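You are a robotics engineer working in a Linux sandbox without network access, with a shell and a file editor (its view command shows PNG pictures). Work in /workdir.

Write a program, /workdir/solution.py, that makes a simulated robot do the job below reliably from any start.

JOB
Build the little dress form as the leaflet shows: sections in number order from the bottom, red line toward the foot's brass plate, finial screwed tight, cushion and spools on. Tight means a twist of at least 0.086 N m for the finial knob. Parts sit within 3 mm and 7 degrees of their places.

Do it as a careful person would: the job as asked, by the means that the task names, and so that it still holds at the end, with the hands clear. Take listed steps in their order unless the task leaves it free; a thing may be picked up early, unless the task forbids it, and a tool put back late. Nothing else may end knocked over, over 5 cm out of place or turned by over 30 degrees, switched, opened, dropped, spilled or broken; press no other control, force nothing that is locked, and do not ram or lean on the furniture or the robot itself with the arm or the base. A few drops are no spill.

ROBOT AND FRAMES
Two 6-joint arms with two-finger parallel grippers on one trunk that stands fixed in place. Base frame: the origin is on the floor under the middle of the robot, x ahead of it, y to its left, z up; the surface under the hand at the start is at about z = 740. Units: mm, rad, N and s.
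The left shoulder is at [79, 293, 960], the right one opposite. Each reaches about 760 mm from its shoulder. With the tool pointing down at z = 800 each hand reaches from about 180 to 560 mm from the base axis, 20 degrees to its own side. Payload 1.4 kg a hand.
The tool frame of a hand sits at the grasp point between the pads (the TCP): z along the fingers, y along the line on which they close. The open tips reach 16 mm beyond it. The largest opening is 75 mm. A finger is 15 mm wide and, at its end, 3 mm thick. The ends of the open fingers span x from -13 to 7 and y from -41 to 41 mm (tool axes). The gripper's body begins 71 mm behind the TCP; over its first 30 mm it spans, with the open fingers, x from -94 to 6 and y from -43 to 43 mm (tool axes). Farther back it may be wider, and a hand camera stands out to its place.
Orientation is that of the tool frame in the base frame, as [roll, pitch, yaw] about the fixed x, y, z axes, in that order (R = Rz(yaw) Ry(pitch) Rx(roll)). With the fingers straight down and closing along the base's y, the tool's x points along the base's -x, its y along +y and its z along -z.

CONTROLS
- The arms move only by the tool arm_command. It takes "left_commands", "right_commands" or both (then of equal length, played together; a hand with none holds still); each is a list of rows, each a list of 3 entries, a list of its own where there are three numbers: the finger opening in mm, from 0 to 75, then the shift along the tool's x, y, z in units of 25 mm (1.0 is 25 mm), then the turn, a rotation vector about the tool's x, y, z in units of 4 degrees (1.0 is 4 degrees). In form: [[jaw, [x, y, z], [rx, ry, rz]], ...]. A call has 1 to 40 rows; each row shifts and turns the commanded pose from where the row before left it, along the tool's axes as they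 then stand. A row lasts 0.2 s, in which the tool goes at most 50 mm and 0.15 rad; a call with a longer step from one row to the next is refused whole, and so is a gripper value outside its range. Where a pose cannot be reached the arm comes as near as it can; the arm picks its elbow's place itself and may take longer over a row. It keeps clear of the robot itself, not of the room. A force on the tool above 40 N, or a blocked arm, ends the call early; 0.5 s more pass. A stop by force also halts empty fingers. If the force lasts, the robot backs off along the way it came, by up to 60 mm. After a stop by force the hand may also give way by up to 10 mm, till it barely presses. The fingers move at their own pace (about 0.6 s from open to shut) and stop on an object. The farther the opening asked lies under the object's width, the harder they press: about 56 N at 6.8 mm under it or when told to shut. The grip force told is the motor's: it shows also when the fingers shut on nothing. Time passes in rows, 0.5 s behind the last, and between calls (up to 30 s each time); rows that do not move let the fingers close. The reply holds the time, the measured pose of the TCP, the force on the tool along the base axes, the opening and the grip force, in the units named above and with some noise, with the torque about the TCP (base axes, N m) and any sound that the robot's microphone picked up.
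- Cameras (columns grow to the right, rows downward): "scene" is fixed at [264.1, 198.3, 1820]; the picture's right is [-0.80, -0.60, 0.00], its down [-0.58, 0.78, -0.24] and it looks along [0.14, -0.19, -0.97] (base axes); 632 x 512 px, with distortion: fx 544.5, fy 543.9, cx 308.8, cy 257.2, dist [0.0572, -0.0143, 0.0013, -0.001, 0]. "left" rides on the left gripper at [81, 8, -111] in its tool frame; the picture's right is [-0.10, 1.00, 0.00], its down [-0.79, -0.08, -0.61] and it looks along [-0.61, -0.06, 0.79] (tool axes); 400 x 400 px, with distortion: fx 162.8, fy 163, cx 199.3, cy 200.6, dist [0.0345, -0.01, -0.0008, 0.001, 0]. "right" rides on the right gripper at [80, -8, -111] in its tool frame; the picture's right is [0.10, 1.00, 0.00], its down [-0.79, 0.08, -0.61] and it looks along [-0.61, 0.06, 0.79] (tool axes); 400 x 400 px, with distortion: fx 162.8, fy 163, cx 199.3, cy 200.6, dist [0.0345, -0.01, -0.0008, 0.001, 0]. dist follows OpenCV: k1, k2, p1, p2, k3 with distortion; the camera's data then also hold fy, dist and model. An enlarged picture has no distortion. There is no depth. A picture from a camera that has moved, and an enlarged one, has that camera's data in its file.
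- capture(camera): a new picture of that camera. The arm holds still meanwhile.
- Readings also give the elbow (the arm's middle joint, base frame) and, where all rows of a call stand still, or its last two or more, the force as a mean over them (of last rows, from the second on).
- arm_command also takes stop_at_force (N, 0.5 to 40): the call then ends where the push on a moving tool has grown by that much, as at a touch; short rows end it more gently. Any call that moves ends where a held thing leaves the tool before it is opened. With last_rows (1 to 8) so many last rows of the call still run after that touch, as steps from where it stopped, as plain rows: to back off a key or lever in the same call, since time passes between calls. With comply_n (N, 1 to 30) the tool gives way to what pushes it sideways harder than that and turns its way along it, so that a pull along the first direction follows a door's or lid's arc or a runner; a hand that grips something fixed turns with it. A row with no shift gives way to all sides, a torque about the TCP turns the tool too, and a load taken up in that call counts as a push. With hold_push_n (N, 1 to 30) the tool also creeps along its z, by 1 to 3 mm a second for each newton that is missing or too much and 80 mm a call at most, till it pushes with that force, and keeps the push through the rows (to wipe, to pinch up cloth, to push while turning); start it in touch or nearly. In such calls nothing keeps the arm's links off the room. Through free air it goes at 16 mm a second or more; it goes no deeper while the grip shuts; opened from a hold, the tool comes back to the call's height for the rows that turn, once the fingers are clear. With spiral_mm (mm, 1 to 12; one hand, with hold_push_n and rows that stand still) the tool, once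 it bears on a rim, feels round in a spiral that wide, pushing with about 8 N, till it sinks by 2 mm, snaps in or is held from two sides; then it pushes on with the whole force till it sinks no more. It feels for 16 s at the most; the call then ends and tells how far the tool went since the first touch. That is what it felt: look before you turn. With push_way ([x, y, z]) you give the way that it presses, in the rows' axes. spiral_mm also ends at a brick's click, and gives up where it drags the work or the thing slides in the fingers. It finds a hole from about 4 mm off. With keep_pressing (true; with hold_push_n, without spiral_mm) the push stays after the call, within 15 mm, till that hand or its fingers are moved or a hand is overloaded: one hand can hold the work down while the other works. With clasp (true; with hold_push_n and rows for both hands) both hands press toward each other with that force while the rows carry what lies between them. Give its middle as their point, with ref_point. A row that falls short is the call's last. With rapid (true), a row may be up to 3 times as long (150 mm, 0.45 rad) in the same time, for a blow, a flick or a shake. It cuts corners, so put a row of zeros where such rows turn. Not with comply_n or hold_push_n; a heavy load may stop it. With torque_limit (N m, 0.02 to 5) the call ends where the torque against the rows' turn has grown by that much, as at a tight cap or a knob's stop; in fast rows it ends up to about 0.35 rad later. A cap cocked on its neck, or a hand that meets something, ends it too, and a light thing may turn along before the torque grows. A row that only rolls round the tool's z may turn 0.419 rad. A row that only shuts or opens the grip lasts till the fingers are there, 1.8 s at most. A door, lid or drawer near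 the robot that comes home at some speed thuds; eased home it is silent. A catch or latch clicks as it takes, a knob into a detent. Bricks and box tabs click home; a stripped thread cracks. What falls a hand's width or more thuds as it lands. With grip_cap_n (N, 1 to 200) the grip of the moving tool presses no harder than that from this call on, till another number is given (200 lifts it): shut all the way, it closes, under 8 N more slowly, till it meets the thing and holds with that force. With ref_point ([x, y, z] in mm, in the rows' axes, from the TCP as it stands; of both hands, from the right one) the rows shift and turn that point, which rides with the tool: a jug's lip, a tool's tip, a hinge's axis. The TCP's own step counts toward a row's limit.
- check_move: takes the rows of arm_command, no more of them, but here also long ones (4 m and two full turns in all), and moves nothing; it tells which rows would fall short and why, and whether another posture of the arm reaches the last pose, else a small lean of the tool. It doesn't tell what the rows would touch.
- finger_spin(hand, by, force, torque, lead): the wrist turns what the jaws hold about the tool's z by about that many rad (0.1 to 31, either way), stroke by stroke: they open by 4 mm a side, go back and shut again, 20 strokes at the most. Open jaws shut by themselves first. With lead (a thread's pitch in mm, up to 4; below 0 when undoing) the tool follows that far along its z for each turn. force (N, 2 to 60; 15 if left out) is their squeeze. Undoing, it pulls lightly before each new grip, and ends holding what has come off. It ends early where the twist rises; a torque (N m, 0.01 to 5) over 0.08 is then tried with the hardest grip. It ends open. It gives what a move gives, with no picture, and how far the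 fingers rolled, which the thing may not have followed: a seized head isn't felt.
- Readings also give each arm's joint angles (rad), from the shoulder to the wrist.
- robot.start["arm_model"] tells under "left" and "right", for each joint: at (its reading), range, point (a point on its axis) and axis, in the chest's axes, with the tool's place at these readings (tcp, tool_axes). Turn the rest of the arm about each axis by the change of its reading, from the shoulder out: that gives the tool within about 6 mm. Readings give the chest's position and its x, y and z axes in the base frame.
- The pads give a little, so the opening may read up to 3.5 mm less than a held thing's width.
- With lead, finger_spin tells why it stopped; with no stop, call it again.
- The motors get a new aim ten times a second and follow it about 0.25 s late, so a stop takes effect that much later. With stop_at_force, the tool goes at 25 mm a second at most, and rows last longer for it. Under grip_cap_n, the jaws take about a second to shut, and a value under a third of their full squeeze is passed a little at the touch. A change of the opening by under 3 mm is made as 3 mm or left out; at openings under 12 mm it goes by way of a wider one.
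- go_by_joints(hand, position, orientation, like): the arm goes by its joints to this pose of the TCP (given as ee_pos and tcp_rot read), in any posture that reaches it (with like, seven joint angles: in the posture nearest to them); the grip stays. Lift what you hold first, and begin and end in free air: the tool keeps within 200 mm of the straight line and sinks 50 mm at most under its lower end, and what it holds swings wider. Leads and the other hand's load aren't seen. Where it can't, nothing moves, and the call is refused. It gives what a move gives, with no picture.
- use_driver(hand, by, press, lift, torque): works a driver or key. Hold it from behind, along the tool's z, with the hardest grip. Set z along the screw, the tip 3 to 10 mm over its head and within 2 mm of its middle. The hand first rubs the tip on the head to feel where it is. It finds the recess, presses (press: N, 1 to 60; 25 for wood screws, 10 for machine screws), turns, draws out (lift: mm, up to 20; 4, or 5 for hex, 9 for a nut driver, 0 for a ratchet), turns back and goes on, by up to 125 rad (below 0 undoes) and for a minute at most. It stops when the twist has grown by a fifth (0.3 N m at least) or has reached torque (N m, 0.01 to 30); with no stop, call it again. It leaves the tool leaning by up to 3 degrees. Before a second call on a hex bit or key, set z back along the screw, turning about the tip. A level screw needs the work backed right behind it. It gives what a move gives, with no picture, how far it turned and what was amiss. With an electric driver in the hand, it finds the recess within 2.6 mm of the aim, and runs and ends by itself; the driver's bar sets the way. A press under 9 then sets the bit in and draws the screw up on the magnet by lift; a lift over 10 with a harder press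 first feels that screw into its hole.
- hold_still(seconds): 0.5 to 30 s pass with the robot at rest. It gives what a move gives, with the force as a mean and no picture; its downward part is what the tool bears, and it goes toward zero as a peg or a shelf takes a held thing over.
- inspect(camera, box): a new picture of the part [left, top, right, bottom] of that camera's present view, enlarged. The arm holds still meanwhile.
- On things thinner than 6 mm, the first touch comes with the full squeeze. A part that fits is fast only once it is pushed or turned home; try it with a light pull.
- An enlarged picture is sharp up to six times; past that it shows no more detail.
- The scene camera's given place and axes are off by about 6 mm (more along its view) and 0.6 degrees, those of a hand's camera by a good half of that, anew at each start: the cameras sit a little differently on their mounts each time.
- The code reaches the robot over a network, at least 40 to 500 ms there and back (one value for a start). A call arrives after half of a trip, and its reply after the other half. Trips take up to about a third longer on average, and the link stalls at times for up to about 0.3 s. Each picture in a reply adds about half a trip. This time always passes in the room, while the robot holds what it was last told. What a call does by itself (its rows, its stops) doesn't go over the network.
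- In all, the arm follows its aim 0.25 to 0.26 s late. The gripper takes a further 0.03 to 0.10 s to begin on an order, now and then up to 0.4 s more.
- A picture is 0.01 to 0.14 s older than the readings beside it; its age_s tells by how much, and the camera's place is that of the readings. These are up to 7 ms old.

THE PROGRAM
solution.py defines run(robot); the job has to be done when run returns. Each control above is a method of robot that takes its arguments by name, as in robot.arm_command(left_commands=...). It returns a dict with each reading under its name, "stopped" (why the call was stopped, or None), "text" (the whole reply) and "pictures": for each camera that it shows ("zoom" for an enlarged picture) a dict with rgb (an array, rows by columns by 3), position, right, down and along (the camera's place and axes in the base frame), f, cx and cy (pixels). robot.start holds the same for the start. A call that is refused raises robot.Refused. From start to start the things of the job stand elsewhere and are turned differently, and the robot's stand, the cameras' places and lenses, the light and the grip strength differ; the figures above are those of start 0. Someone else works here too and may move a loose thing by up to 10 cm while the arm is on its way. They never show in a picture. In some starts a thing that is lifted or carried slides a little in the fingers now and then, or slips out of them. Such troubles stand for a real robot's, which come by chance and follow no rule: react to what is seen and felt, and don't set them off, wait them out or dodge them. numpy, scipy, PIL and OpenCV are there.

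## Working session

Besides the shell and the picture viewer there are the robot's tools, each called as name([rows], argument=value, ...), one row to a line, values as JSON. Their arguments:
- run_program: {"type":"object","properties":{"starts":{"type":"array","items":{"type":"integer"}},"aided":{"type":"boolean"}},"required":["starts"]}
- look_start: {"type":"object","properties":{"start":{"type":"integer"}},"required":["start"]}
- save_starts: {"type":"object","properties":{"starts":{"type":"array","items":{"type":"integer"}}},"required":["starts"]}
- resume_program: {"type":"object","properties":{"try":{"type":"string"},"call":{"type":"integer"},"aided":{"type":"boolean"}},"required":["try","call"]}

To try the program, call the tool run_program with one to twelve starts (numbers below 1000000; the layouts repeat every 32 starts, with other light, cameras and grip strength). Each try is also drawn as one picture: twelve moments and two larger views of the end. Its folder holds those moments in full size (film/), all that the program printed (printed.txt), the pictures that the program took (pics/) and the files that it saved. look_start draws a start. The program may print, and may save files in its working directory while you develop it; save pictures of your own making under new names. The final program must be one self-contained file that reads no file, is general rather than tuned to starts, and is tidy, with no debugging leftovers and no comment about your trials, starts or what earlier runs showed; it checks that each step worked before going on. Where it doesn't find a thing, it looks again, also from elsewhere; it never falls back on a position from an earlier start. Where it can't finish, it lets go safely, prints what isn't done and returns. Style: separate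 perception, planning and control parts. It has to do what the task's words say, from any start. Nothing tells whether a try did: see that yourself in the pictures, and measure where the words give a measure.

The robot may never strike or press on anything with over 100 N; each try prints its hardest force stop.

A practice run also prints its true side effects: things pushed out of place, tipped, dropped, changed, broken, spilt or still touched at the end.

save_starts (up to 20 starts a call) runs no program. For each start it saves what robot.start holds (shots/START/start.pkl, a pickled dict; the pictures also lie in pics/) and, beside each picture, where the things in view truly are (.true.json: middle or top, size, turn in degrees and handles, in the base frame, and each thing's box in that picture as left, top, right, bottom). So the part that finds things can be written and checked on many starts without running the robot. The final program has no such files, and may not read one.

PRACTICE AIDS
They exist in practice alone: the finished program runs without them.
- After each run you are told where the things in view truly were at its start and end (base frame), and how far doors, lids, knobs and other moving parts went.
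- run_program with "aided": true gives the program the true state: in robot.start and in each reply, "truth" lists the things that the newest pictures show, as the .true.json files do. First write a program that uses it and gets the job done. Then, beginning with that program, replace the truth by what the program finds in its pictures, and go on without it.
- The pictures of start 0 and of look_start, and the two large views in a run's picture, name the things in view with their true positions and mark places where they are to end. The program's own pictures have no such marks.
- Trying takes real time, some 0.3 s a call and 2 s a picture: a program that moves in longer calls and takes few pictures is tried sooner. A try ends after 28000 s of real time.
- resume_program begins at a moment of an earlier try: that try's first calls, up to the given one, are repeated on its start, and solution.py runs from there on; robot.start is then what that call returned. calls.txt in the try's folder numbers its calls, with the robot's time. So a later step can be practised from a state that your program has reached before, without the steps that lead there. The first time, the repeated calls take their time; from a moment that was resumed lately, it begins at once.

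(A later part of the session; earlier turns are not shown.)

```bash
cd /workdir; cat src/c_vision.py src/d_belief.py
```

```text
from b_shapes import *

# ======================================================================================================
# Perception: one picture
# ======================================================================================================


def colour_features(rgb):
    """Log brightness, log red/green and log blue/green."""
    logs = np.log(rgb + 6.0)
    return np.stack([logs.mean(-1), logs[..., 0] - logs[..., 1], logs[..., 2] - logs[..., 1]], -1)


class View:
    """A picture with its lens."""

    def __init__(self, image, focal, centre, lens):
        self.image, self.focal, self.centre, self.lens = image, focal, centre, lens
        self.extent = np.array(image.shape[1::-1])

    @classmethod
    def of(cls, picture):
        return cls(picture["rgb"].astype(np.float32), np.array([picture["f"], picture.get("fy", picture["f"])]),
                   np.array([picture["cx"], picture["cy"]]), picture.get("dist"))

    def shrunk(self, factor):
        if factor < 1.2:
            return self
        size = np.round(self.extent / factor).astype(int)
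        scale = size / self.extent
        return View(cv2.resize(self.image, tuple(size), interpolation=cv2.INTER_AREA), self.focal * scale,
                    (self.centre + 0.5) * scale - 0.5, self.lens)

    def distort(self, x):
        if self.lens is None:
            return x
        k1, k2, p1, p2 = self.lens[:4]
        r2 = np.minimum((x ** 2).sum(-1, keepdims=True), 4)
        return (x * (1 + k1 * r2 + k2 * r2 ** 2) + 2 * x[..., :1] * x[..., 1:] * [p1, p2]
                + (r2 + 2 * x ** 2) * [p2, p1])

    def project(self, points):
        """Pixels of points given in the camera's frame."""
        return self.distort(points[..., :2] / np.maximum(points[..., 2:], 1)) * self.focal + self.centre

    def rays(self, pixels):
        x = seen = (pixels - self.centre) / self.focal
        for _ in range(4):
            x = x + seen - self.distort(x)
        return np.concatenate([x, np.ones_like(x[..., :1])], -1)

    def holds(self, pixels, border=0):
        return ((pixels >= border) & (pixels <= self.extent - 1 - border)).all(-1)

    def silhouette(self, solids, grown=0):
        """Mask of the pixels that the solids (shape, pose in the camera) cover."""
        mask = np.zeros(self.image.shape[:2], np.uint8)
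        for shape, T in solids:
            points = carry(T, shape.vertices)
            if points[:, 2].min() > 5:
                pixels = np.round(np.clip(self.project(points), -4000, 4000) * 8).astype(np.int32)
                cv2.fillConvexPoly(mask, cv2.convexHull(pixels), 1, shift=3)
        return cv2.dilate(mask, np.ones((2 * grown + 1,) * 2, np.uint8)) > 0


def sample(image, pixels):
    return cv2.remap(image, pixels.astype(np.float32), None, cv2.INTER_LINEAR, borderMode=cv2.BORDER_REPLICATE)


def cast(rays, solids):
    """Depth and material (-1 for none) of what rays (x, y, 1) meet first."""
    depth, material = np.full(len(rays), 1e5), np.full(len(rays), -1)
    for shape, T in solids:
        points = carry(T, shape.vertices)
        if points[:, 2].min() < 5:
            continue
        flat = points[:, :2] / points[:, 2:]
        near = np.flatnonzero(((rays[:, :2] > flat.min(0)) & (rays[:, :2] < flat.max(0))).all(1))
        if not len(near):
            continue
        normals, corners = shape.normals @ T[:3, :3].T, points[shape.faces]
        offsets = (normals * corners[:, 0]).sum(1)
        facing = np.flatnonzero(offsets < 0)
        corners, through = corners[facing], rays[near]
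        inside = np.all([through @ np.cross(corners[:, i], corners[:, i - 1]).T >= 0 for i in range(3)], 0)
        ray, face = np.nonzero(inside)
        ray, face = near[ray], facing[face]
        z = offsets[face] / np.minimum((rays[ray] * normals[face]).sum(1), -1e-9)
        np.minimum.at(depth, ray, z)
        first = z <= depth[ray]
        material[ray[first]] = shape.materials[face[first]]
    return depth, material


class Outline:
    """Points on the visible edges of a posed shape, each matched to an edge in the picture."""

    def __init__(self, view, shape, T, others, reach, on_felt):
        self.view = view
        self.spread(shape, T, others)
        if len(self.points):
            self.match(reach, on_felt)

    def spread(self, shape, T, others):
        view, vertices = self.view, carry(T, shape.vertices)
        facing = ((shape.normals @ T[:3, :3].T) * vertices[shape.faces[:, 0]]).sum(1) < 0
        a, b, one, two, sharp = shape.edges.T
        shown = (facing[one] != facing[two]) | (facing[one] & (sharp > 0))
        a, b, pixels = a[shown], b[shown], view.project(vertices)
        lengths = np.minimum(norm(pixels[b] - pixels[a], axis=1), 1000) + 1e-9
        ends = np.cumsum(lengths)
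        step = max(3.0, ends[-1] / 400)
        along = np.arange(step / 2, ends[-1], step)
        edge = np.searchsorted(ends, along)
        a, b, share = a[edge], b[edge], ((ends[edge] - along) / lengths[edge])[:, None]
        points = vertices[a] * share + vertices[b] * (1 - share)
        normals = (pixels[b] - pixels[a])[:, ::-1] * [1, -1] / lengths[edge, None]
        rays = points / np.maximum(points[:, 2:], 1)
        aside = np.pad(normals, ((0, 0), (0, 1))) * np.maximum(0.3 / np.maximum(points[:, 2:], 1), 1 / view.focal[0])
        depth, material = cast(np.vstack([rays, rays - aside, rays + aside]), [(shape, T), *others])
        depth, material = depth.reshape(3, -1), material.reshape(3, -1)
        seen = (depth[0] > points[:, 2] - 1) & (points[:, 2] > 10) & view.holds(view.project(points), 3)
        self.points, self.normals = carry(inv(T), points[seen]), normals[seen]
        self.pixels, self.sides = view.project(points[seen]), material[1:, seen]

    def match(self, reach, on_felt):
        """Seeks along each normal the step in colour that the materials on the two sides should give."""
        offsets = np.arange(-reach - 3, reach + 3.01, 0.5)
        lines = self.pixels[:, None] + self.normals[:, None] * offsets[:, None]
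        tangents = (self.normals[:, ::-1] * [1, -1])[:, None]
        profiles = sum(sample(self.view.image, lines + tangents * k) for k in (-1.5, 0, 1.5)) / 3
        slopes = 2 * ndimage.gaussian_filter1d(colour_features(profiles + 6), 1.6, axis=1, order=1)
        expected = PALETTE[np.maximum(self.sides[1], 0)] - PALETTE[np.maximum(self.sides[0], 0)]
        tint = norm(expected[:, 1:], axis=1)
        weights = np.column_stack([0.7 * np.clip(expected[:, 0] / 0.5, -1, 1),
                                   2.0 * expected[:, 1:] / np.maximum(tint, 0.18)[:, None]])
        scores = (slopes * weights[:, None]).sum(2) + 0.3 * abs(slopes[..., 0])
        self.contrast = np.clip(tint / 0.2 + abs(expected[:, 0]) / 0.7, 0.15, 1)
        if not on_felt:
            free = (self.sides < 0).any(0)
            scores[free] = (1.6 * norm(slopes[..., 1:], axis=2) + abs(slopes[..., 0]))[free]
        rows = np.arange(len(scores))
        best = (scores * np.exp(-0.5 * (offsets / reach) ** 2) * (abs(offsets) <= reach)).argmax(1)
        best = np.clip(best, 4, len(offsets) - 5)
        light = ndimage.gaussian_filter1d((profiles / 255) ** 2.2, 1.6, axis=1, order=1)
        ridge = (light * light[rows, best][:, None]).sum(2)
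        window = best[:, None] + np.arange(-3, 4)
        peak = window[rows, ridge[rows[:, None], window].argmax(1)]
        before, top, after = (ridge[rows, peak + k] for k in (-1, 0, 1))
        fine = np.clip(0.5 * (before - after) / np.minimum(before - 2 * top + after, -1e-12), -1, 1)
        self.found = self.pixels + self.normals * (offsets[peak] + 0.5 * fine)[:, None]
        self.strength = np.clip((scores[rows, best] - 0.025) / 0.06, 0, 1) * (abs(peak - best) < 3)

    def errors(self, T):
        """The distances in pixels left at pose T, and how a twist of T shrinks them."""
        points = carry(T, self.points)
        across = self.normals * self.view.focal / points[:, 2:]
        pull = np.column_stack([across, -(across * points[:, :2]).sum(1) / points[:, 2]]) @ T[:3, :3]
        return (((self.found - self.view.project(points)) * self.normals).sum(1),
                np.hstack([pull, np.cross(self.points, pull)]))


class Sighting:
    """A shape fitted to a picture: its pose in the camera, how well it fits, and what the picture tells of it."""

    def __init__(self, view, shape, guess, doubt, others, on_felt, slack, start=None):
        """The guess has the covariance doubt; the edges are sought up to slack mm from the start."""
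        self.shape, self.pose = shape, guess if start is None else start
        self.quality = self.support = self.marked = 0.0
        self.pixel = pixel = max(carry(guess, shape.middle)[2], 30) / view.focal[0]
        trust = np.linalg.inv(doubt + np.diag([0.01] * 3 + [1e-6] * 3))
        coarse = max(slack / pixel / 5, 1)
        for factor, reach in ((coarse, 5), (coarse, 3), (coarse ** 0.5, 3), (1, 2)):
            outline = Outline(view.shrunk(factor), shape, self.pose, others, reach, on_felt)
            if len(outline.points) < 12:
                return
            for scale in (reach / 2, reach / 4, 0.6):
                errors, slopes = outline.errors(self.pose)
                weights = outline.strength / (1 + (errors / scale) ** 2) ** 2
                weighted = slopes.T * weights / (0.25 * max(1, weights.sum() / 80))
                self.information, pull = weighted @ slopes, weighted @ errors
                step = np.linalg.solve(self.information + trust, pull + trust @ twist(inv(self.pose) @ guess))
                self.pose, self.pull = self.pose @ nudge(step), pull - self.information @ step
        close = abs(outline.errors(self.pose)[0]) < max(0.7, shape.tolerance / pixel)
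        met = close * np.minimum(2 * outline.strength, 1)
        self.support = outline.contrast @ met
        self.quality = self.support / outline.contrast.sum()
        marks = np.isin(outline.sides, [MATERIAL["red"], MATERIAL["brass"]]).any(0)
        self.marked = met[marks].sum() / (marks.sum() + 1)
        self.outline = outline

    def measurement(self, expected):
        """The twist from an expected pose to the seen one, and its covariance."""
        noise = np.linalg.inv(self.information + np.diag([1e-4] * 3 + [1e-1] * 3))
        middle = carry(self.pose, self.shape.middle)
        ray = middle @ self.pose[:3, :3]
        relative = 0.5 * self.pixel / self.shape.size
        bias = np.diag([(0.2 * self.pixel + 0.04) ** 2] * 3 + [(1.5 * relative + 0.002) ** 2] * 3)
        bias[:3, :3] += np.outer(ray, ray) * (relative + 0.001) ** 2
        lever = adjoint(shift(*self.shape.middle))
        return twist(inv(expected) @ self.pose) + noise @ self.pull, noise + lever @ bias @ lever.T


def felt_share(features):
    """How surely each pixel is felt, from its colour features next to the felt's."""
    return 1 / (1 + np.exp(np.clip((norm(features[..., 1:], axis=-1) - 0.19) / 0.025, -20, 20)))


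class Colouring:
    """How well each pixel of a picture suits each material; rates poses of a shape by that."""

    def __init__(self, view, felt, hidden):
        self.view = view = view.shrunk(view.focal[0] / 260)
        features = colour_features(cv2.GaussianBlur(view.image, (0, 0), 0.6)) - felt
        bare = felt_share(features)
        spread = 0.11 + 0.12 * norm(PALETTE[:, 1:], axis=1)
        distance = ((features - PALETTE[:, None, None]) / np.column_stack([spread * 0 + 0.55, spread, spread])
                    [:, None, None]) ** 2
        maps = (1 - bare) * (0.1 + 0.9 * np.exp(-0.5 * distance.sum(3))) - bare
        maps[MATERIAL["felt"]] = 0
        self.maps = np.pad(maps * ~view.silhouette(hidden), ((0, 0), (1, 1), (1, 1)))

    def rate(self, shape, poses):
        """Grows with the area that a shape covers at each pose and with the share of it that suits."""
        turned = poses[:, :3, :3].transpose(0, 2, 1)
        points = shape.patches @ turned + poses[:, None, :3, 3]
        facing = -np.einsum("ijk,ijk->ij", shape.patch_normals @ turned, points)
        pixels = np.clip(self.view.project(points) + 1.5, 0, self.view.extent + 1).astype(int)
        suits = self.maps[shape.patch_materials, pixels[..., 1], pixels[..., 0]]
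        areas = np.maximum(facing, 0) / np.maximum(points[..., 2], 30) ** 3 * shape.patch_area
        suited = (areas * suits).sum(1)
        return suited * abs(suited) / (areas.sum(1) + 1e-9)

    def climb(self, shape, start, doubt, count=300, rounds=4):
        """The best rated pose near a start with the covariance doubt, and its rating."""
        random = np.random.default_rng(0)
        values, vectors = np.linalg.eigh(doubt)
        root = vectors * np.sqrt(np.maximum(values, 0))
        for scale in 0.55 ** np.arange(rounds):
            twists = random.normal(size=(count, 6)) @ root.T * scale
            twists[0] = 0
            poses = np.tile(np.eye(4), (count, 1, 1))
            poses[:, :3, :3], poses[:, :3, 3] = Rotation.from_rotvec(twists[:, 3:]).as_matrix(), twists[:, :3]
            ratings = self.rate(shape, start @ poses)
            start = start @ poses[ratings.argmax()]
        return start, ratings.max()
from c_vision import *

# ======================================================================================================
# Perception: what is known of the arms and the parts
# ======================================================================================================

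# How an arm's true pose departs from its readings: joint offsets, sag per N m, play, a rest that changes with
# the posture, and twists of the shoulder and of the camera on its mount. Usual values and their spread.
OFFSET, SAG, PLAY, REST, STAND, SEAT = (slice(6 * i, 6 * i + 6) for i in range(6))
ARM_USUAL = np.concatenate([
    [0, 0.005, 0, 0, 0, 0], [0, 0.0007, 0.0005, 0.009, 0.015, 0], [-0.003, -0.0008, 0, 0, -0.0016, -0.0006],
    np.zeros(6), [0, 0, 0, -0.0015, -0.016, 0], np.zeros(6)])
ARM_SPREAD = np.concatenate([
    [0.012, 0.01, 0.01, 0.03, 0.035, 0.045], [0, 0.0006, 0.0006, 0.006, 0.008, 0], [0.0012] + [0.0008] * 5,
    [0.0015, 0.001, 0.001, 0.0013, 0.0016, 0.0016], [7, 4, 5, 0.003, 0.006, 0.001], [3, 3, 6, 0.006, 0.006, 0.006]])
# How much less sure the pose of a fallen part is.
FALLEN = np.array([0, 0, 1.5, 0.08, 0.08, 0])


class Setback(Exception):
    """A step did not work out as planned."""


def on_table(across, turn):
    """The spread of a part that stands on the table."""
    return np.array([across, across, 0.1, 0.002, 0.002, turn])


class Belief:
    """A Kalman filter over the calibration of both arms and the poses of the parts."""

    def __init__(self):
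        sizes = {**{side: len(ARM_USUAL) for side in SIDES}, **{name: 6 for name in SHAPES}}
        ends = np.cumsum(list(sizes.values()))
        self.slot = {key: slice(end - size, end) for (key, size), end in zip(sizes.items(), ends)}
        self.covariance = np.diag(np.concatenate([ARM_SPREAD, ARM_SPREAD, np.zeros(6 * len(SHAPES))]) ** 2)
        self.arm = {side: ARM_USUAL.copy() for side in SIDES}
        self.q, self.pushed = {side: np.zeros(6) for side in SIDES}, {side: np.zeros(6) for side in SIDES}
        self.poses, self.holder, self.met = {}, {}, set()

    def read(self, side, q, lag):
        """Takes in an arm's joint angles, and how far they trail their command."""
        kept = math.exp(-norm(q - self.q[side]) / 0.5)
        rest = np.arange(REST.start, REST.stop) + self.slot[side].start
        self.arm[side][REST] *= kept
        self.covariance[rest] *= kept
        self.covariance[:, rest] *= kept
        self.covariance[rest, rest] += (1 - kept ** 2) * ARM_SPREAD[REST] ** 2
        self.q[side], self.pushed[side] = q, np.clip(lag / 0.004, -1, 1)

    def hand(self, side, q=None, pushed=None):
        """The true pose of a tool, now or at other joint readings."""
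        arm = self.arm[side]
        q = self.q[side] if q is None else q
        pushed = self.pushed[side] if pushed is None else pushed
        rest = arm[REST] * math.exp(-norm(q - self.q[side]) / 0.5)
        true = q + arm[OFFSET] + arm[SAG] * gravity_torques(*chain(side, q)) + arm[PLAY] * pushed + rest
        return shift(*SHOULDER[side]) @ nudge(arm[STAND]) @ shift(*-SHOULDER[side]) @ forward(side, true)

    def mount(self, side):
        return MOUNT[side] @ nudge(self.arm[side][SEAT])

    def camera(self, side):
        return self.hand(side) @ self.mount(side)

    def readings_for(self, side, T):
        """The joint readings at which the tool truly has the pose T, and their margin to the limits."""
        told = T
        for _ in range(3):
            q = joints(side, told)[0]
            told = forward(side, q) @ inv(self.hand(side, q)) @ T
        return joints(side, told)

    def where(self, name):
        if name not in self.poses:
            raise Setback(f"the {name} has gone from its place")
        return self.hand(self.holder[name]) @ self.poses[name] if name in self.holder else self.poses[name]

    @property
    def lost(self):
        return self.met - set(self.poses)

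    def fallen(self, name):
        return name not in self.holder and lean(self.poses[name]) > 0.5

    def on_foot(self, name):
        """Whether a part is on or over the foot."""
        if name == "foot" or "foot" not in self.poses or self.fallen(name):
            return False
        return norm((self.where(name) - self.where("foot"))[:2, 3]) < 70

    def put(self, name, T, spread, holder=None):
        """Starts afresh on a part; a held part's pose is given in the tool's frame."""
        self.forget(name)
        self.poses[name] = T
        self.met.add(name)
        if holder:
            self.holder[name] = holder
        slot = self.slot[name]
        self.covariance[slot], self.covariance[:, slot] = 0, 0
        self.loosen(name, spread + FALLEN * self.fallen(name))

    def put_on(self, name, under, T, spread):
        """Starts afresh on a part that rests on another, and so shares that one's errors."""
        self.put(name, T, spread)
        own, other, carried = self.slot[name], self.slot[under], adjoint(inv(T) @ self.poses[under])
        shared = carried @ self.covariance[other]
        self.covariance[own] += shared
        self.covariance[:, own] += shared.T
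        self.covariance[own, own] += shared[:, other] @ carried.T

    def loosen(self, name, spread):
        """Allows for a part having moved. The pole's turn, which hardly shows, is kept by fingers and socket."""
        if name == "pole" and (name in self.holder or self.on_foot(name)):
            spread = spread * [1, 1, 1, 1, 1, 0]
        shape = SHAPES[name]
        level = adjoint(pose(self.poses[name][:3, :3].T, shape.middle) if self.fallen(name) else np.eye(4))
        self.covariance[self.slot[name], self.slot[name]] += level @ np.diag(np.square(spread)) @ level.T

    def forget(self, name):
        self.poses.pop(name, None)
        self.holder.pop(name, None)

    def hand_slopes(self, side):
        """How the state twists a tool, in the base frame."""
        T, points, axes = chain(side, self.q[side])
        screws = np.hstack([np.cross(points, axes), axes]).T
        slopes = np.zeros((6, len(self.covariance)))
        slopes[:, self.slot[side]] = np.hstack([
            screws, screws * gravity_torques(T, points, axes), screws * self.pushed[side], screws,
            adjoint(shift(*SHOULDER[side])), np.zeros((6, 6))])
        return slopes

    def expect(self, side, name):
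        """The pose of a part (None: of the hand itself) in a camera, and how the state twists it."""
        T = self.hand(side) if name is None else self.where(name)
        seen = inv(self.camera(side)) @ T
        slopes = np.zeros((6, len(self.covariance)))
        if name is not None:
            moved = self.hand_slopes(self.holder[name]) if name in self.holder else 0
            slopes = adjoint(inv(T)) @ (moved - self.hand_slopes(side))
            slopes[:, self.slot[name]] = np.eye(6)
        slopes[:, self.slot[side]][:, SEAT] = -adjoint(inv(seen))
        return seen, slopes

    def doubt(self, slopes):
        return slopes @ self.covariance @ slopes.T

    def absorb(self, side, name, sighting, gate=40.0):
        """Corrects the state by a sighting, unless that is too unlikely; tells whether it did."""
        expected, slopes = self.expect(side, name)
        change, noise = sighting.measurement(expected)
        noise[5, 5] += 1.0 if name in ROUND else 0.0
        weight = np.linalg.inv(self.doubt(slopes) + noise)
        self.surprise = change @ weight @ change
        if self.surprise > gate:
            return False
        shared = self.covariance @ slopes.T
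        step = shared @ weight @ change
        self.covariance -= shared @ weight @ shared.T
        self.covariance = (self.covariance + self.covariance.T) / 2
        for key in SIDES:
            self.arm[key] += step[self.slot[key]]
        for key in self.poses:
            self.poses[key] = self.poses[key] @ nudge(step[self.slot[key]])
        return True
```

```bash
cd /workdir; cat src/e_eyes.py
```

```text
from d_belief import *

# ======================================================================================================
# Perception: looking through a wrist camera
# ======================================================================================================

CELL = 2.5
MAP_X, MAP_Y = np.arange(100, 950, CELL), np.arange(-800, 800, CELL)
MAP_POINTS = np.stack(np.meshgrid(MAP_X, MAP_Y, [TABLE], indexing="ij"), -1)[:, :, 0]


def note(*words):
    pass


class Eye:
    """Takes the pictures of one wrist camera and turns them into beliefs."""

    def __init__(self, robot, belief, arm):
        self.robot, self.belief, self.arm, self.side = robot, belief, arm, arm.side
        self.wide = View.of(robot.start["pictures"][self.side])
        self.felts, self.tried, self.records = [], [], []

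    def develop(self, picture):
        self.arm.read_camera(pose(np.array([picture["right"], picture["down"], picture["along"]]).T,
                                  picture["position"]))
        return View.of(picture)

    def glance(self):
        self.arm.steady()
        self.wide = self.develop(self.robot.capture(camera=self.side)["pictures"][self.side])
        return self.wide

    def pixels(self, points):
        """Where points of the room show in the whole picture."""
        return self.wide.project(carry(inv(self.belief.camera(self.side)), points))

    def zoom(self, points, border):
        """An enlarged picture of the points with a border (mm) round them."""
        self.arm.steady()
        pixels = np.clip(self.pixels(points), 0, 400)
        distance = norm(np.mean(points, 0) - self.belief.camera(self.side)[:3, 3])
        middle = (pixels.min(0) + pixels.max(0)) / 2
        half = np.clip(np.ptp(pixels, axis=0).max() / 2 + border * self.wide.focal[0] / distance, 34, 199)
        u, v = np.clip(middle, half, 400 - half)
        box = [int(u - half), int(v - half), int(u + half), int(v + half)]
        return self.develop(self.robot.inspect(camera=self.side, box=box)["pictures"]["zoom"])

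    def hand_solids(self, gap=None):
        T = inv(self.belief.mount(self.side))
        return [(shape, T) for shape in PALM + finger_shapes(round(self.arm.gap if gap is None else gap))]

    def part_solids(self, *left_out):
        T = inv(self.belief.camera(self.side))
        return [(SHAPES[name], T @ self.belief.where(name)) for name in self.belief.poses if name not in left_out]

    @property
    def felt(self):
        return np.median(self.felts, 0)

    def learn_felt(self, view):
        """The felt's colour is the commonest one in the middle of the table."""
        points = MAP_POINTS[(abs(MAP_POINTS[..., 0] - 430) < 180) & (abs(MAP_POINTS[..., 1]) < 480)][::7]
        pixels = self.pixels(points)
        u, v = pixels[view.holds(pixels) & (pixels[:, 1] < 175)].astype(int).T
        if len(u) > 300:
            self.felts.append(np.median(colour_features(view.image[v, u]), 0))

    def check_fingers(self):
        """Finds the open fingers in the picture, which tells how the camera sits on the hand."""
        view = self.zoom(carry(self.belief.hand(self.side), OPEN_FINGERS.vertices[OPEN_FINGERS.vertices[:, 2] > -25]), 3)
        seen, slopes = self.belief.expect(self.side, None)
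        doubt, palm = self.belief.doubt(slopes), [(shape, seen) for shape in PALM]
        slack = float(np.clip(3 * math.sqrt(doubt[0, 0]), 2, 7))
        sighting = Sighting(view, OPEN_FINGERS, seen, doubt, palm, False, slack)
        ok = sighting.quality > 0.45 and self.belief.absorb(self.side, None, sighting)
        note("fingers", self.side, sighting, ok)
        return ok

    def measure(self, view, name, least=0.5, moved=np.zeros(6)):
        """Refines the pose of a part, which may have moved by a spread; tells whether it showed within that."""
        before = self.belief.covariance.copy()
        self.belief.loosen(name, moved)
        shape, (seen, slopes) = SHAPES[name], self.belief.expect(self.side, name)
        T = self.belief.where(name)
        on_felt = T[2, 3] < TABLE + (90 if name in self.belief.holder else 40) and not self.belief.on_foot(name)
        least *= 0.7 if name == "foot" else 1.0
        doubt, starts = self.belief.doubt(slopes), [seen]
        turn = (name not in ROUND) * math.sqrt(doubt[5, 5])
        spread = math.sqrt(np.trace(doubt[:3, :3]) + (np.trace(doubt[3:5, 3:5]) + turn ** 2) * shape.radius ** 2)
        if spread > (4 if on_felt else 8):
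            starts.append(Colouring(view, self.felt, self.hand_solids()).climb(shape, seen, 2 * doubt)[0])
        if turn > 0.05 and not on_felt:
            starts += [seen @ pose(rz(sign * 1.5 * turn)) for sign in (1, -1)]
        others, slack = self.hand_solids() + self.part_solids(name), min(1.5 + 1.5 * spread, 6)
        sighting = max((Sighting(view, shape, seen, doubt, others, on_felt, slack, start) for start in starts),
                       key=lambda sighting: sighting.quality)
        ok = sighting.quality > least and sighting.support > 10 and self.belief.absorb(self.side, name, sighting)
        note("measure", name, sighting, ok, spread)
        if not ok:
            self.belief.covariance = before
        return ok

    def in_sight(self, name):
        """The share of a part that the whole picture shows past the hand."""
        points = carry(self.belief.expect(self.side, name)[0], SHAPES[name].patches[::4])
        shown = self.wide.holds(self.wide.project(points), 3) & (points[:, 2] > 30)
        rays = points / np.maximum(points[:, 2:], 1)
        return np.mean(shown & (cast(rays, self.hand_solids())[0] > points[:, 2]))

    def table_masks(self, view, camera, height, hand, parts, fringe=0):
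        """Which map cells, lifted to a height, show in a picture, which show felt, and which a known part.

        Things count as wider by a fringe of pixels.
        """
        points = carry(inv(camera), MAP_POINTS + UP * height)
        pixels = view.project(points)
        bare = felt_share(colour_features(cv2.GaussianBlur(view.image, (0, 0), 0.7)) - self.felt)
        layers = [view.silhouette(hand, 4 + fringe), ndimage.minimum_filter(bare, 2 * fringe + 1),
                  view.silhouette(parts, 2 + fringe)]
        layers = sample(np.dstack(layers).astype(np.float32), pixels)
        steep = camera[2, 3] - TABLE > 0.5 * norm(points, axis=2)
        shown = view.holds(pixels, 2) & (points[..., 2] > 30) & (layers[..., 0] < 0.5) & steep
        return shown, shown & (layers[..., 1] > 0.5), shown & (layers[..., 2] > 0.5)

    def strangers(self, view):
        """Places and half widths of things on the felt that no known part explains, nearest first."""
        camera = self.belief.camera(self.side)
        shown, bare, known = self.table_masks(view, camera, 10, self.hand_solids(), self.part_solids())
        depth = cv2.distanceTransform((shown & ~bare & ~known).astype(np.uint8), cv2.DIST_L2, 5) * CELL
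        depth = cv2.GaussianBlur(depth, (0, 0), 1.5)

        def share(mask, reach):
            return cv2.blur(mask.astype(np.float32), (int(2 * reach / CELL),) * 2)

        peaks = (depth == ndimage.maximum_filter(depth, 15)) & (depth > 6.5) & (depth < 80)
        peaks &= (share(shown, 38) > 0.97) & (share(bare | known, 110) > 0.35 * share(shown, 110))
        peaks &= (abs(MAP_POINTS[..., 0] - 510) < 320) & (abs(MAP_POINTS[..., 1]) < 660)
        found = zip(MAP_POINTS[peaks] + UP * 10, depth[peaks])
        return sorted(found, key=lambda item: norm(item[0] - camera[:3, 3]))

    def candidates(self, colouring, spot):
        """For each kind of part, the best rated place that covers a spot: upright, and fallen if it has been lost."""
        camera, rated = self.belief.camera(self.side), []
        lost = self.belief.lost
        for name, rest in [(name, rest) for name in SHAPES for rest in [np.eye(4)] + FALLS[name] * (name in lost)]:
            shape, ray = SHAPES[name], spot - camera[:3, 3]
            base = spot + ray / ray[2] * (TABLE + carry(rest, shape.centre)[2] - spot[2])
            plain = (name in ROUND or name == "pole") and abs(rest[2, 2]) > 0.99
            yaws = [0.0] if plain else np.arange(6) * math.pi / 6
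            steps = np.linspace(-0.28, 0.28, 9) * shape.size
            poses = np.array([standing(base[0], base[1], yaw) for yaw in yaws]).repeat(81, 0)
            poses[:, :2, 3] += np.tile(list(itertools.product(steps, steps)), (len(yaws), 1))
            poses = inv(camera) @ poses @ rest
            start = poses[colouring.rate(shape, poses).argmax()]
            spread = adjoint(inv(rest)) * ([0.04 * shape.size] * 2 + [0, 0, 0, 0.2 * (not plain)])
            seen, rating = colouring.climb(shape, start, spread @ spread.T, 60, 3)
            turns = [0, 0.52, 1.05] if plain and name == "pole" else [0] if plain else [0, math.pi]
            rated.append((rating, name, [camera @ seen @ inv(rest) @ pose(rz(turn)) @ rest for turn in turns]))
        return sorted(rated, key=lambda item: -item[0])

    def identify(self, spot, half_width):
        """Looks closely at a spot; gives the name and the sighting of the part that fits there best."""
        reach = 105 if half_width > 36 else 66 if half_width > 16 else 55
        view = self.zoom(spot + reach * np.array([[1, 0, 0], [-1, 0, 0], [0, 1, 0], [0, -1, 0]]), 0)
        others = self.hand_solids() + self.part_solids()
        rated = self.candidates(Colouring(view, self.felt, others), spot)
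        camera, fits = self.belief.camera(self.side), []
        for rating, name, poses in rated[:8 if self.belief.lost else 5]:
            if rating <= max(0.55 * rated[0][0], 0):
                break
            for T in poses:
                trial = copy.deepcopy(self.belief)
                trial.put(name, T, on_table(20, 0.3))
                seen, slopes = trial.expect(self.side, name)
                sighting = Sighting(view, SHAPES[name], seen, trial.doubt(slopes), others, True, 5.0)
                fits.append((sighting.quality + 0.2 * sighting.marked, name, sighting, rating / rated[0][0]))
        fits.sort(key=lambda fit: -fit[0])
        note("identify", spot, half_width, fits)
        return fits[0][1:3] if fits else (None, None)

    def adopt(self, name, sighting):
        """Takes a newly seen part into the belief, resting on the table."""
        camera = self.belief.camera(self.side)
        T = camera @ sighting.pose
        rest = SHAPES[name].resting(T[:3, :3] if lean(T) > 0.5 else rz(heading(T)))
        ray = T[:3, 3] - camera[:3, 3]
        rest[:3, 3] = camera[:3, 3] + ray * (TABLE + rest[2, 3] - camera[2, 3]) / ray[2]
        self.belief.put(name, rest, on_table(30, 0.3))
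        if not self.belief.absorb(self.side, name, sighting):
            self.belief.forget(name)
        return name in self.belief.poses

    def confirm(self, name, spread):
        """Looks for a part where it is believed to be, and then farther and farther round there."""
        view = self.zoom(carry(self.belief.where(name), SHAPES[name].vertices), 16)
        return any(self.measure(view, name, least, spread * scale)
                   for scale, least in ((1, 0.5), (3, 0.55), (7, 0.6)))

    def vacated(self, view, name):
        """The share of a part's believed place that shows bare felt."""
        points = carry(self.belief.expect(self.side, name)[0], SHAPES[name].patches)
        colours = sample(view.image, view.project(points)[None])
        return felt_share(colour_features(colours) - self.felt).mean()

    def sweep(self, fixed=()):
        """Takes a whole picture, checks the parts in it that aren't fixed, and names the things that are new."""
        view = self.glance()
        self.learn_felt(view)
        self.records.append((view, self.arm.q, self.belief.pushed[self.side], self.arm.gap))
        for name in sorted(self.belief.poses, key=lambda name: -SHAPES[name].size):
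            if name in fixed or name in self.belief.holder or self.in_sight(name) < (0.6 if name == "foot" else 0.9):
                continue
            if not self.measure(view, name) and self.vacated(view, name) > 0.25:
                if not self.confirm(name, on_table(2.5, 0.07)):
                    note("GONE", name)
                    self.belief.forget(name)
        seen_here = []
        while wanted := set(SHAPES) - set(self.belief.poses) - set(fixed):
            spots = [(spot, width) for spot, width in self.strangers(view)
                     if all(norm(spot - other) > 25 for other in seen_here)
                     and sum(norm(spot - other) < 30 for other in self.tried) < 2]
            if not spots:
                break
            seen_here.append(spots[0][0])
            name, sighting = self.identify(*spots[0])
            least = 0.5 if name in ("cushion", "foot") else 0.6
            if not (name in wanted and sighting.quality > least and self.adopt(name, sighting)):
                self.tried.append(spots[0][0])


def chart_table(eyes, belief):
    """From the whole pictures so far: the mask of the table top, and points on all things that aren't parts."""
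    levels = [4, 14, 26, 42, 62, 90, 130, 180, 250]
    clear = np.zeros((len(levels), *MAP_POINTS.shape[:2]), bool)
    foreign = np.zeros(MAP_POINTS.shape[:2], bool)
    watched = foreign.copy()
    for eye in eyes:
        for view, q, pushed, gap in eye.records:
            camera, hand = belief.hand(eye.side, q, pushed) @ belief.mount(eye.side), eye.hand_solids(gap)
            parts = [(SHAPES[name], inv(camera) @ T) for name, T in belief.poses.items()]
            for level, height in enumerate(levels[:-1]):
                shown, bare, known = eye.table_masks(view, camera, height, hand, parts, 3)
                clear[level] |= bare
                if level == 0:
                    foreign |= shown & ~bare & ~known
                    watched |= shown
    clear[-1] = True
    labels = ndimage.label(ndimage.binary_opening(clear[0], iterations=2))[0]
    felt = labels == np.bincount(labels[labels > 0]).argmax()
    top = cv2.fillConvexPoly(np.zeros(felt.shape, np.uint8), cv2.convexHull(cv2.findNonZero(felt.astype(np.uint8))), 1) > 0
    taken = np.zeros(felt.shape, np.uint8)
    for name, T in belief.poses.items():
        cells = (carry(T, SHAPES[name].vertices)[:, 1::-1] - [MAP_Y[0], MAP_X[0]]) / CELL
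        cv2.fillConvexPoly(taken, cv2.convexHull(np.round(cells).astype(np.int32)), 1)
    blocked = (foreign | ~watched) & ~clear[0] & ~ndimage.binary_dilation(taken, iterations=6)
    blocked = ndimage.binary_opening(blocked & (ndimage.binary_erosion(top, iterations=4) | (MAP_POINTS[..., 0] > 480)))
    heights = np.array(levels)[clear.argmax(0)] * blocked
    points = []
    for height in range(4, 250, 8):
        solid = heights > height
        rim = solid & ~(ndimage.binary_erosion(solid, border_value=1) & (heights > height + 8))
        points.append(MAP_POINTS[rim][::2 if height < 60 else 5] + UP * height)
    return top & ~blocked, np.vstack(points)
```

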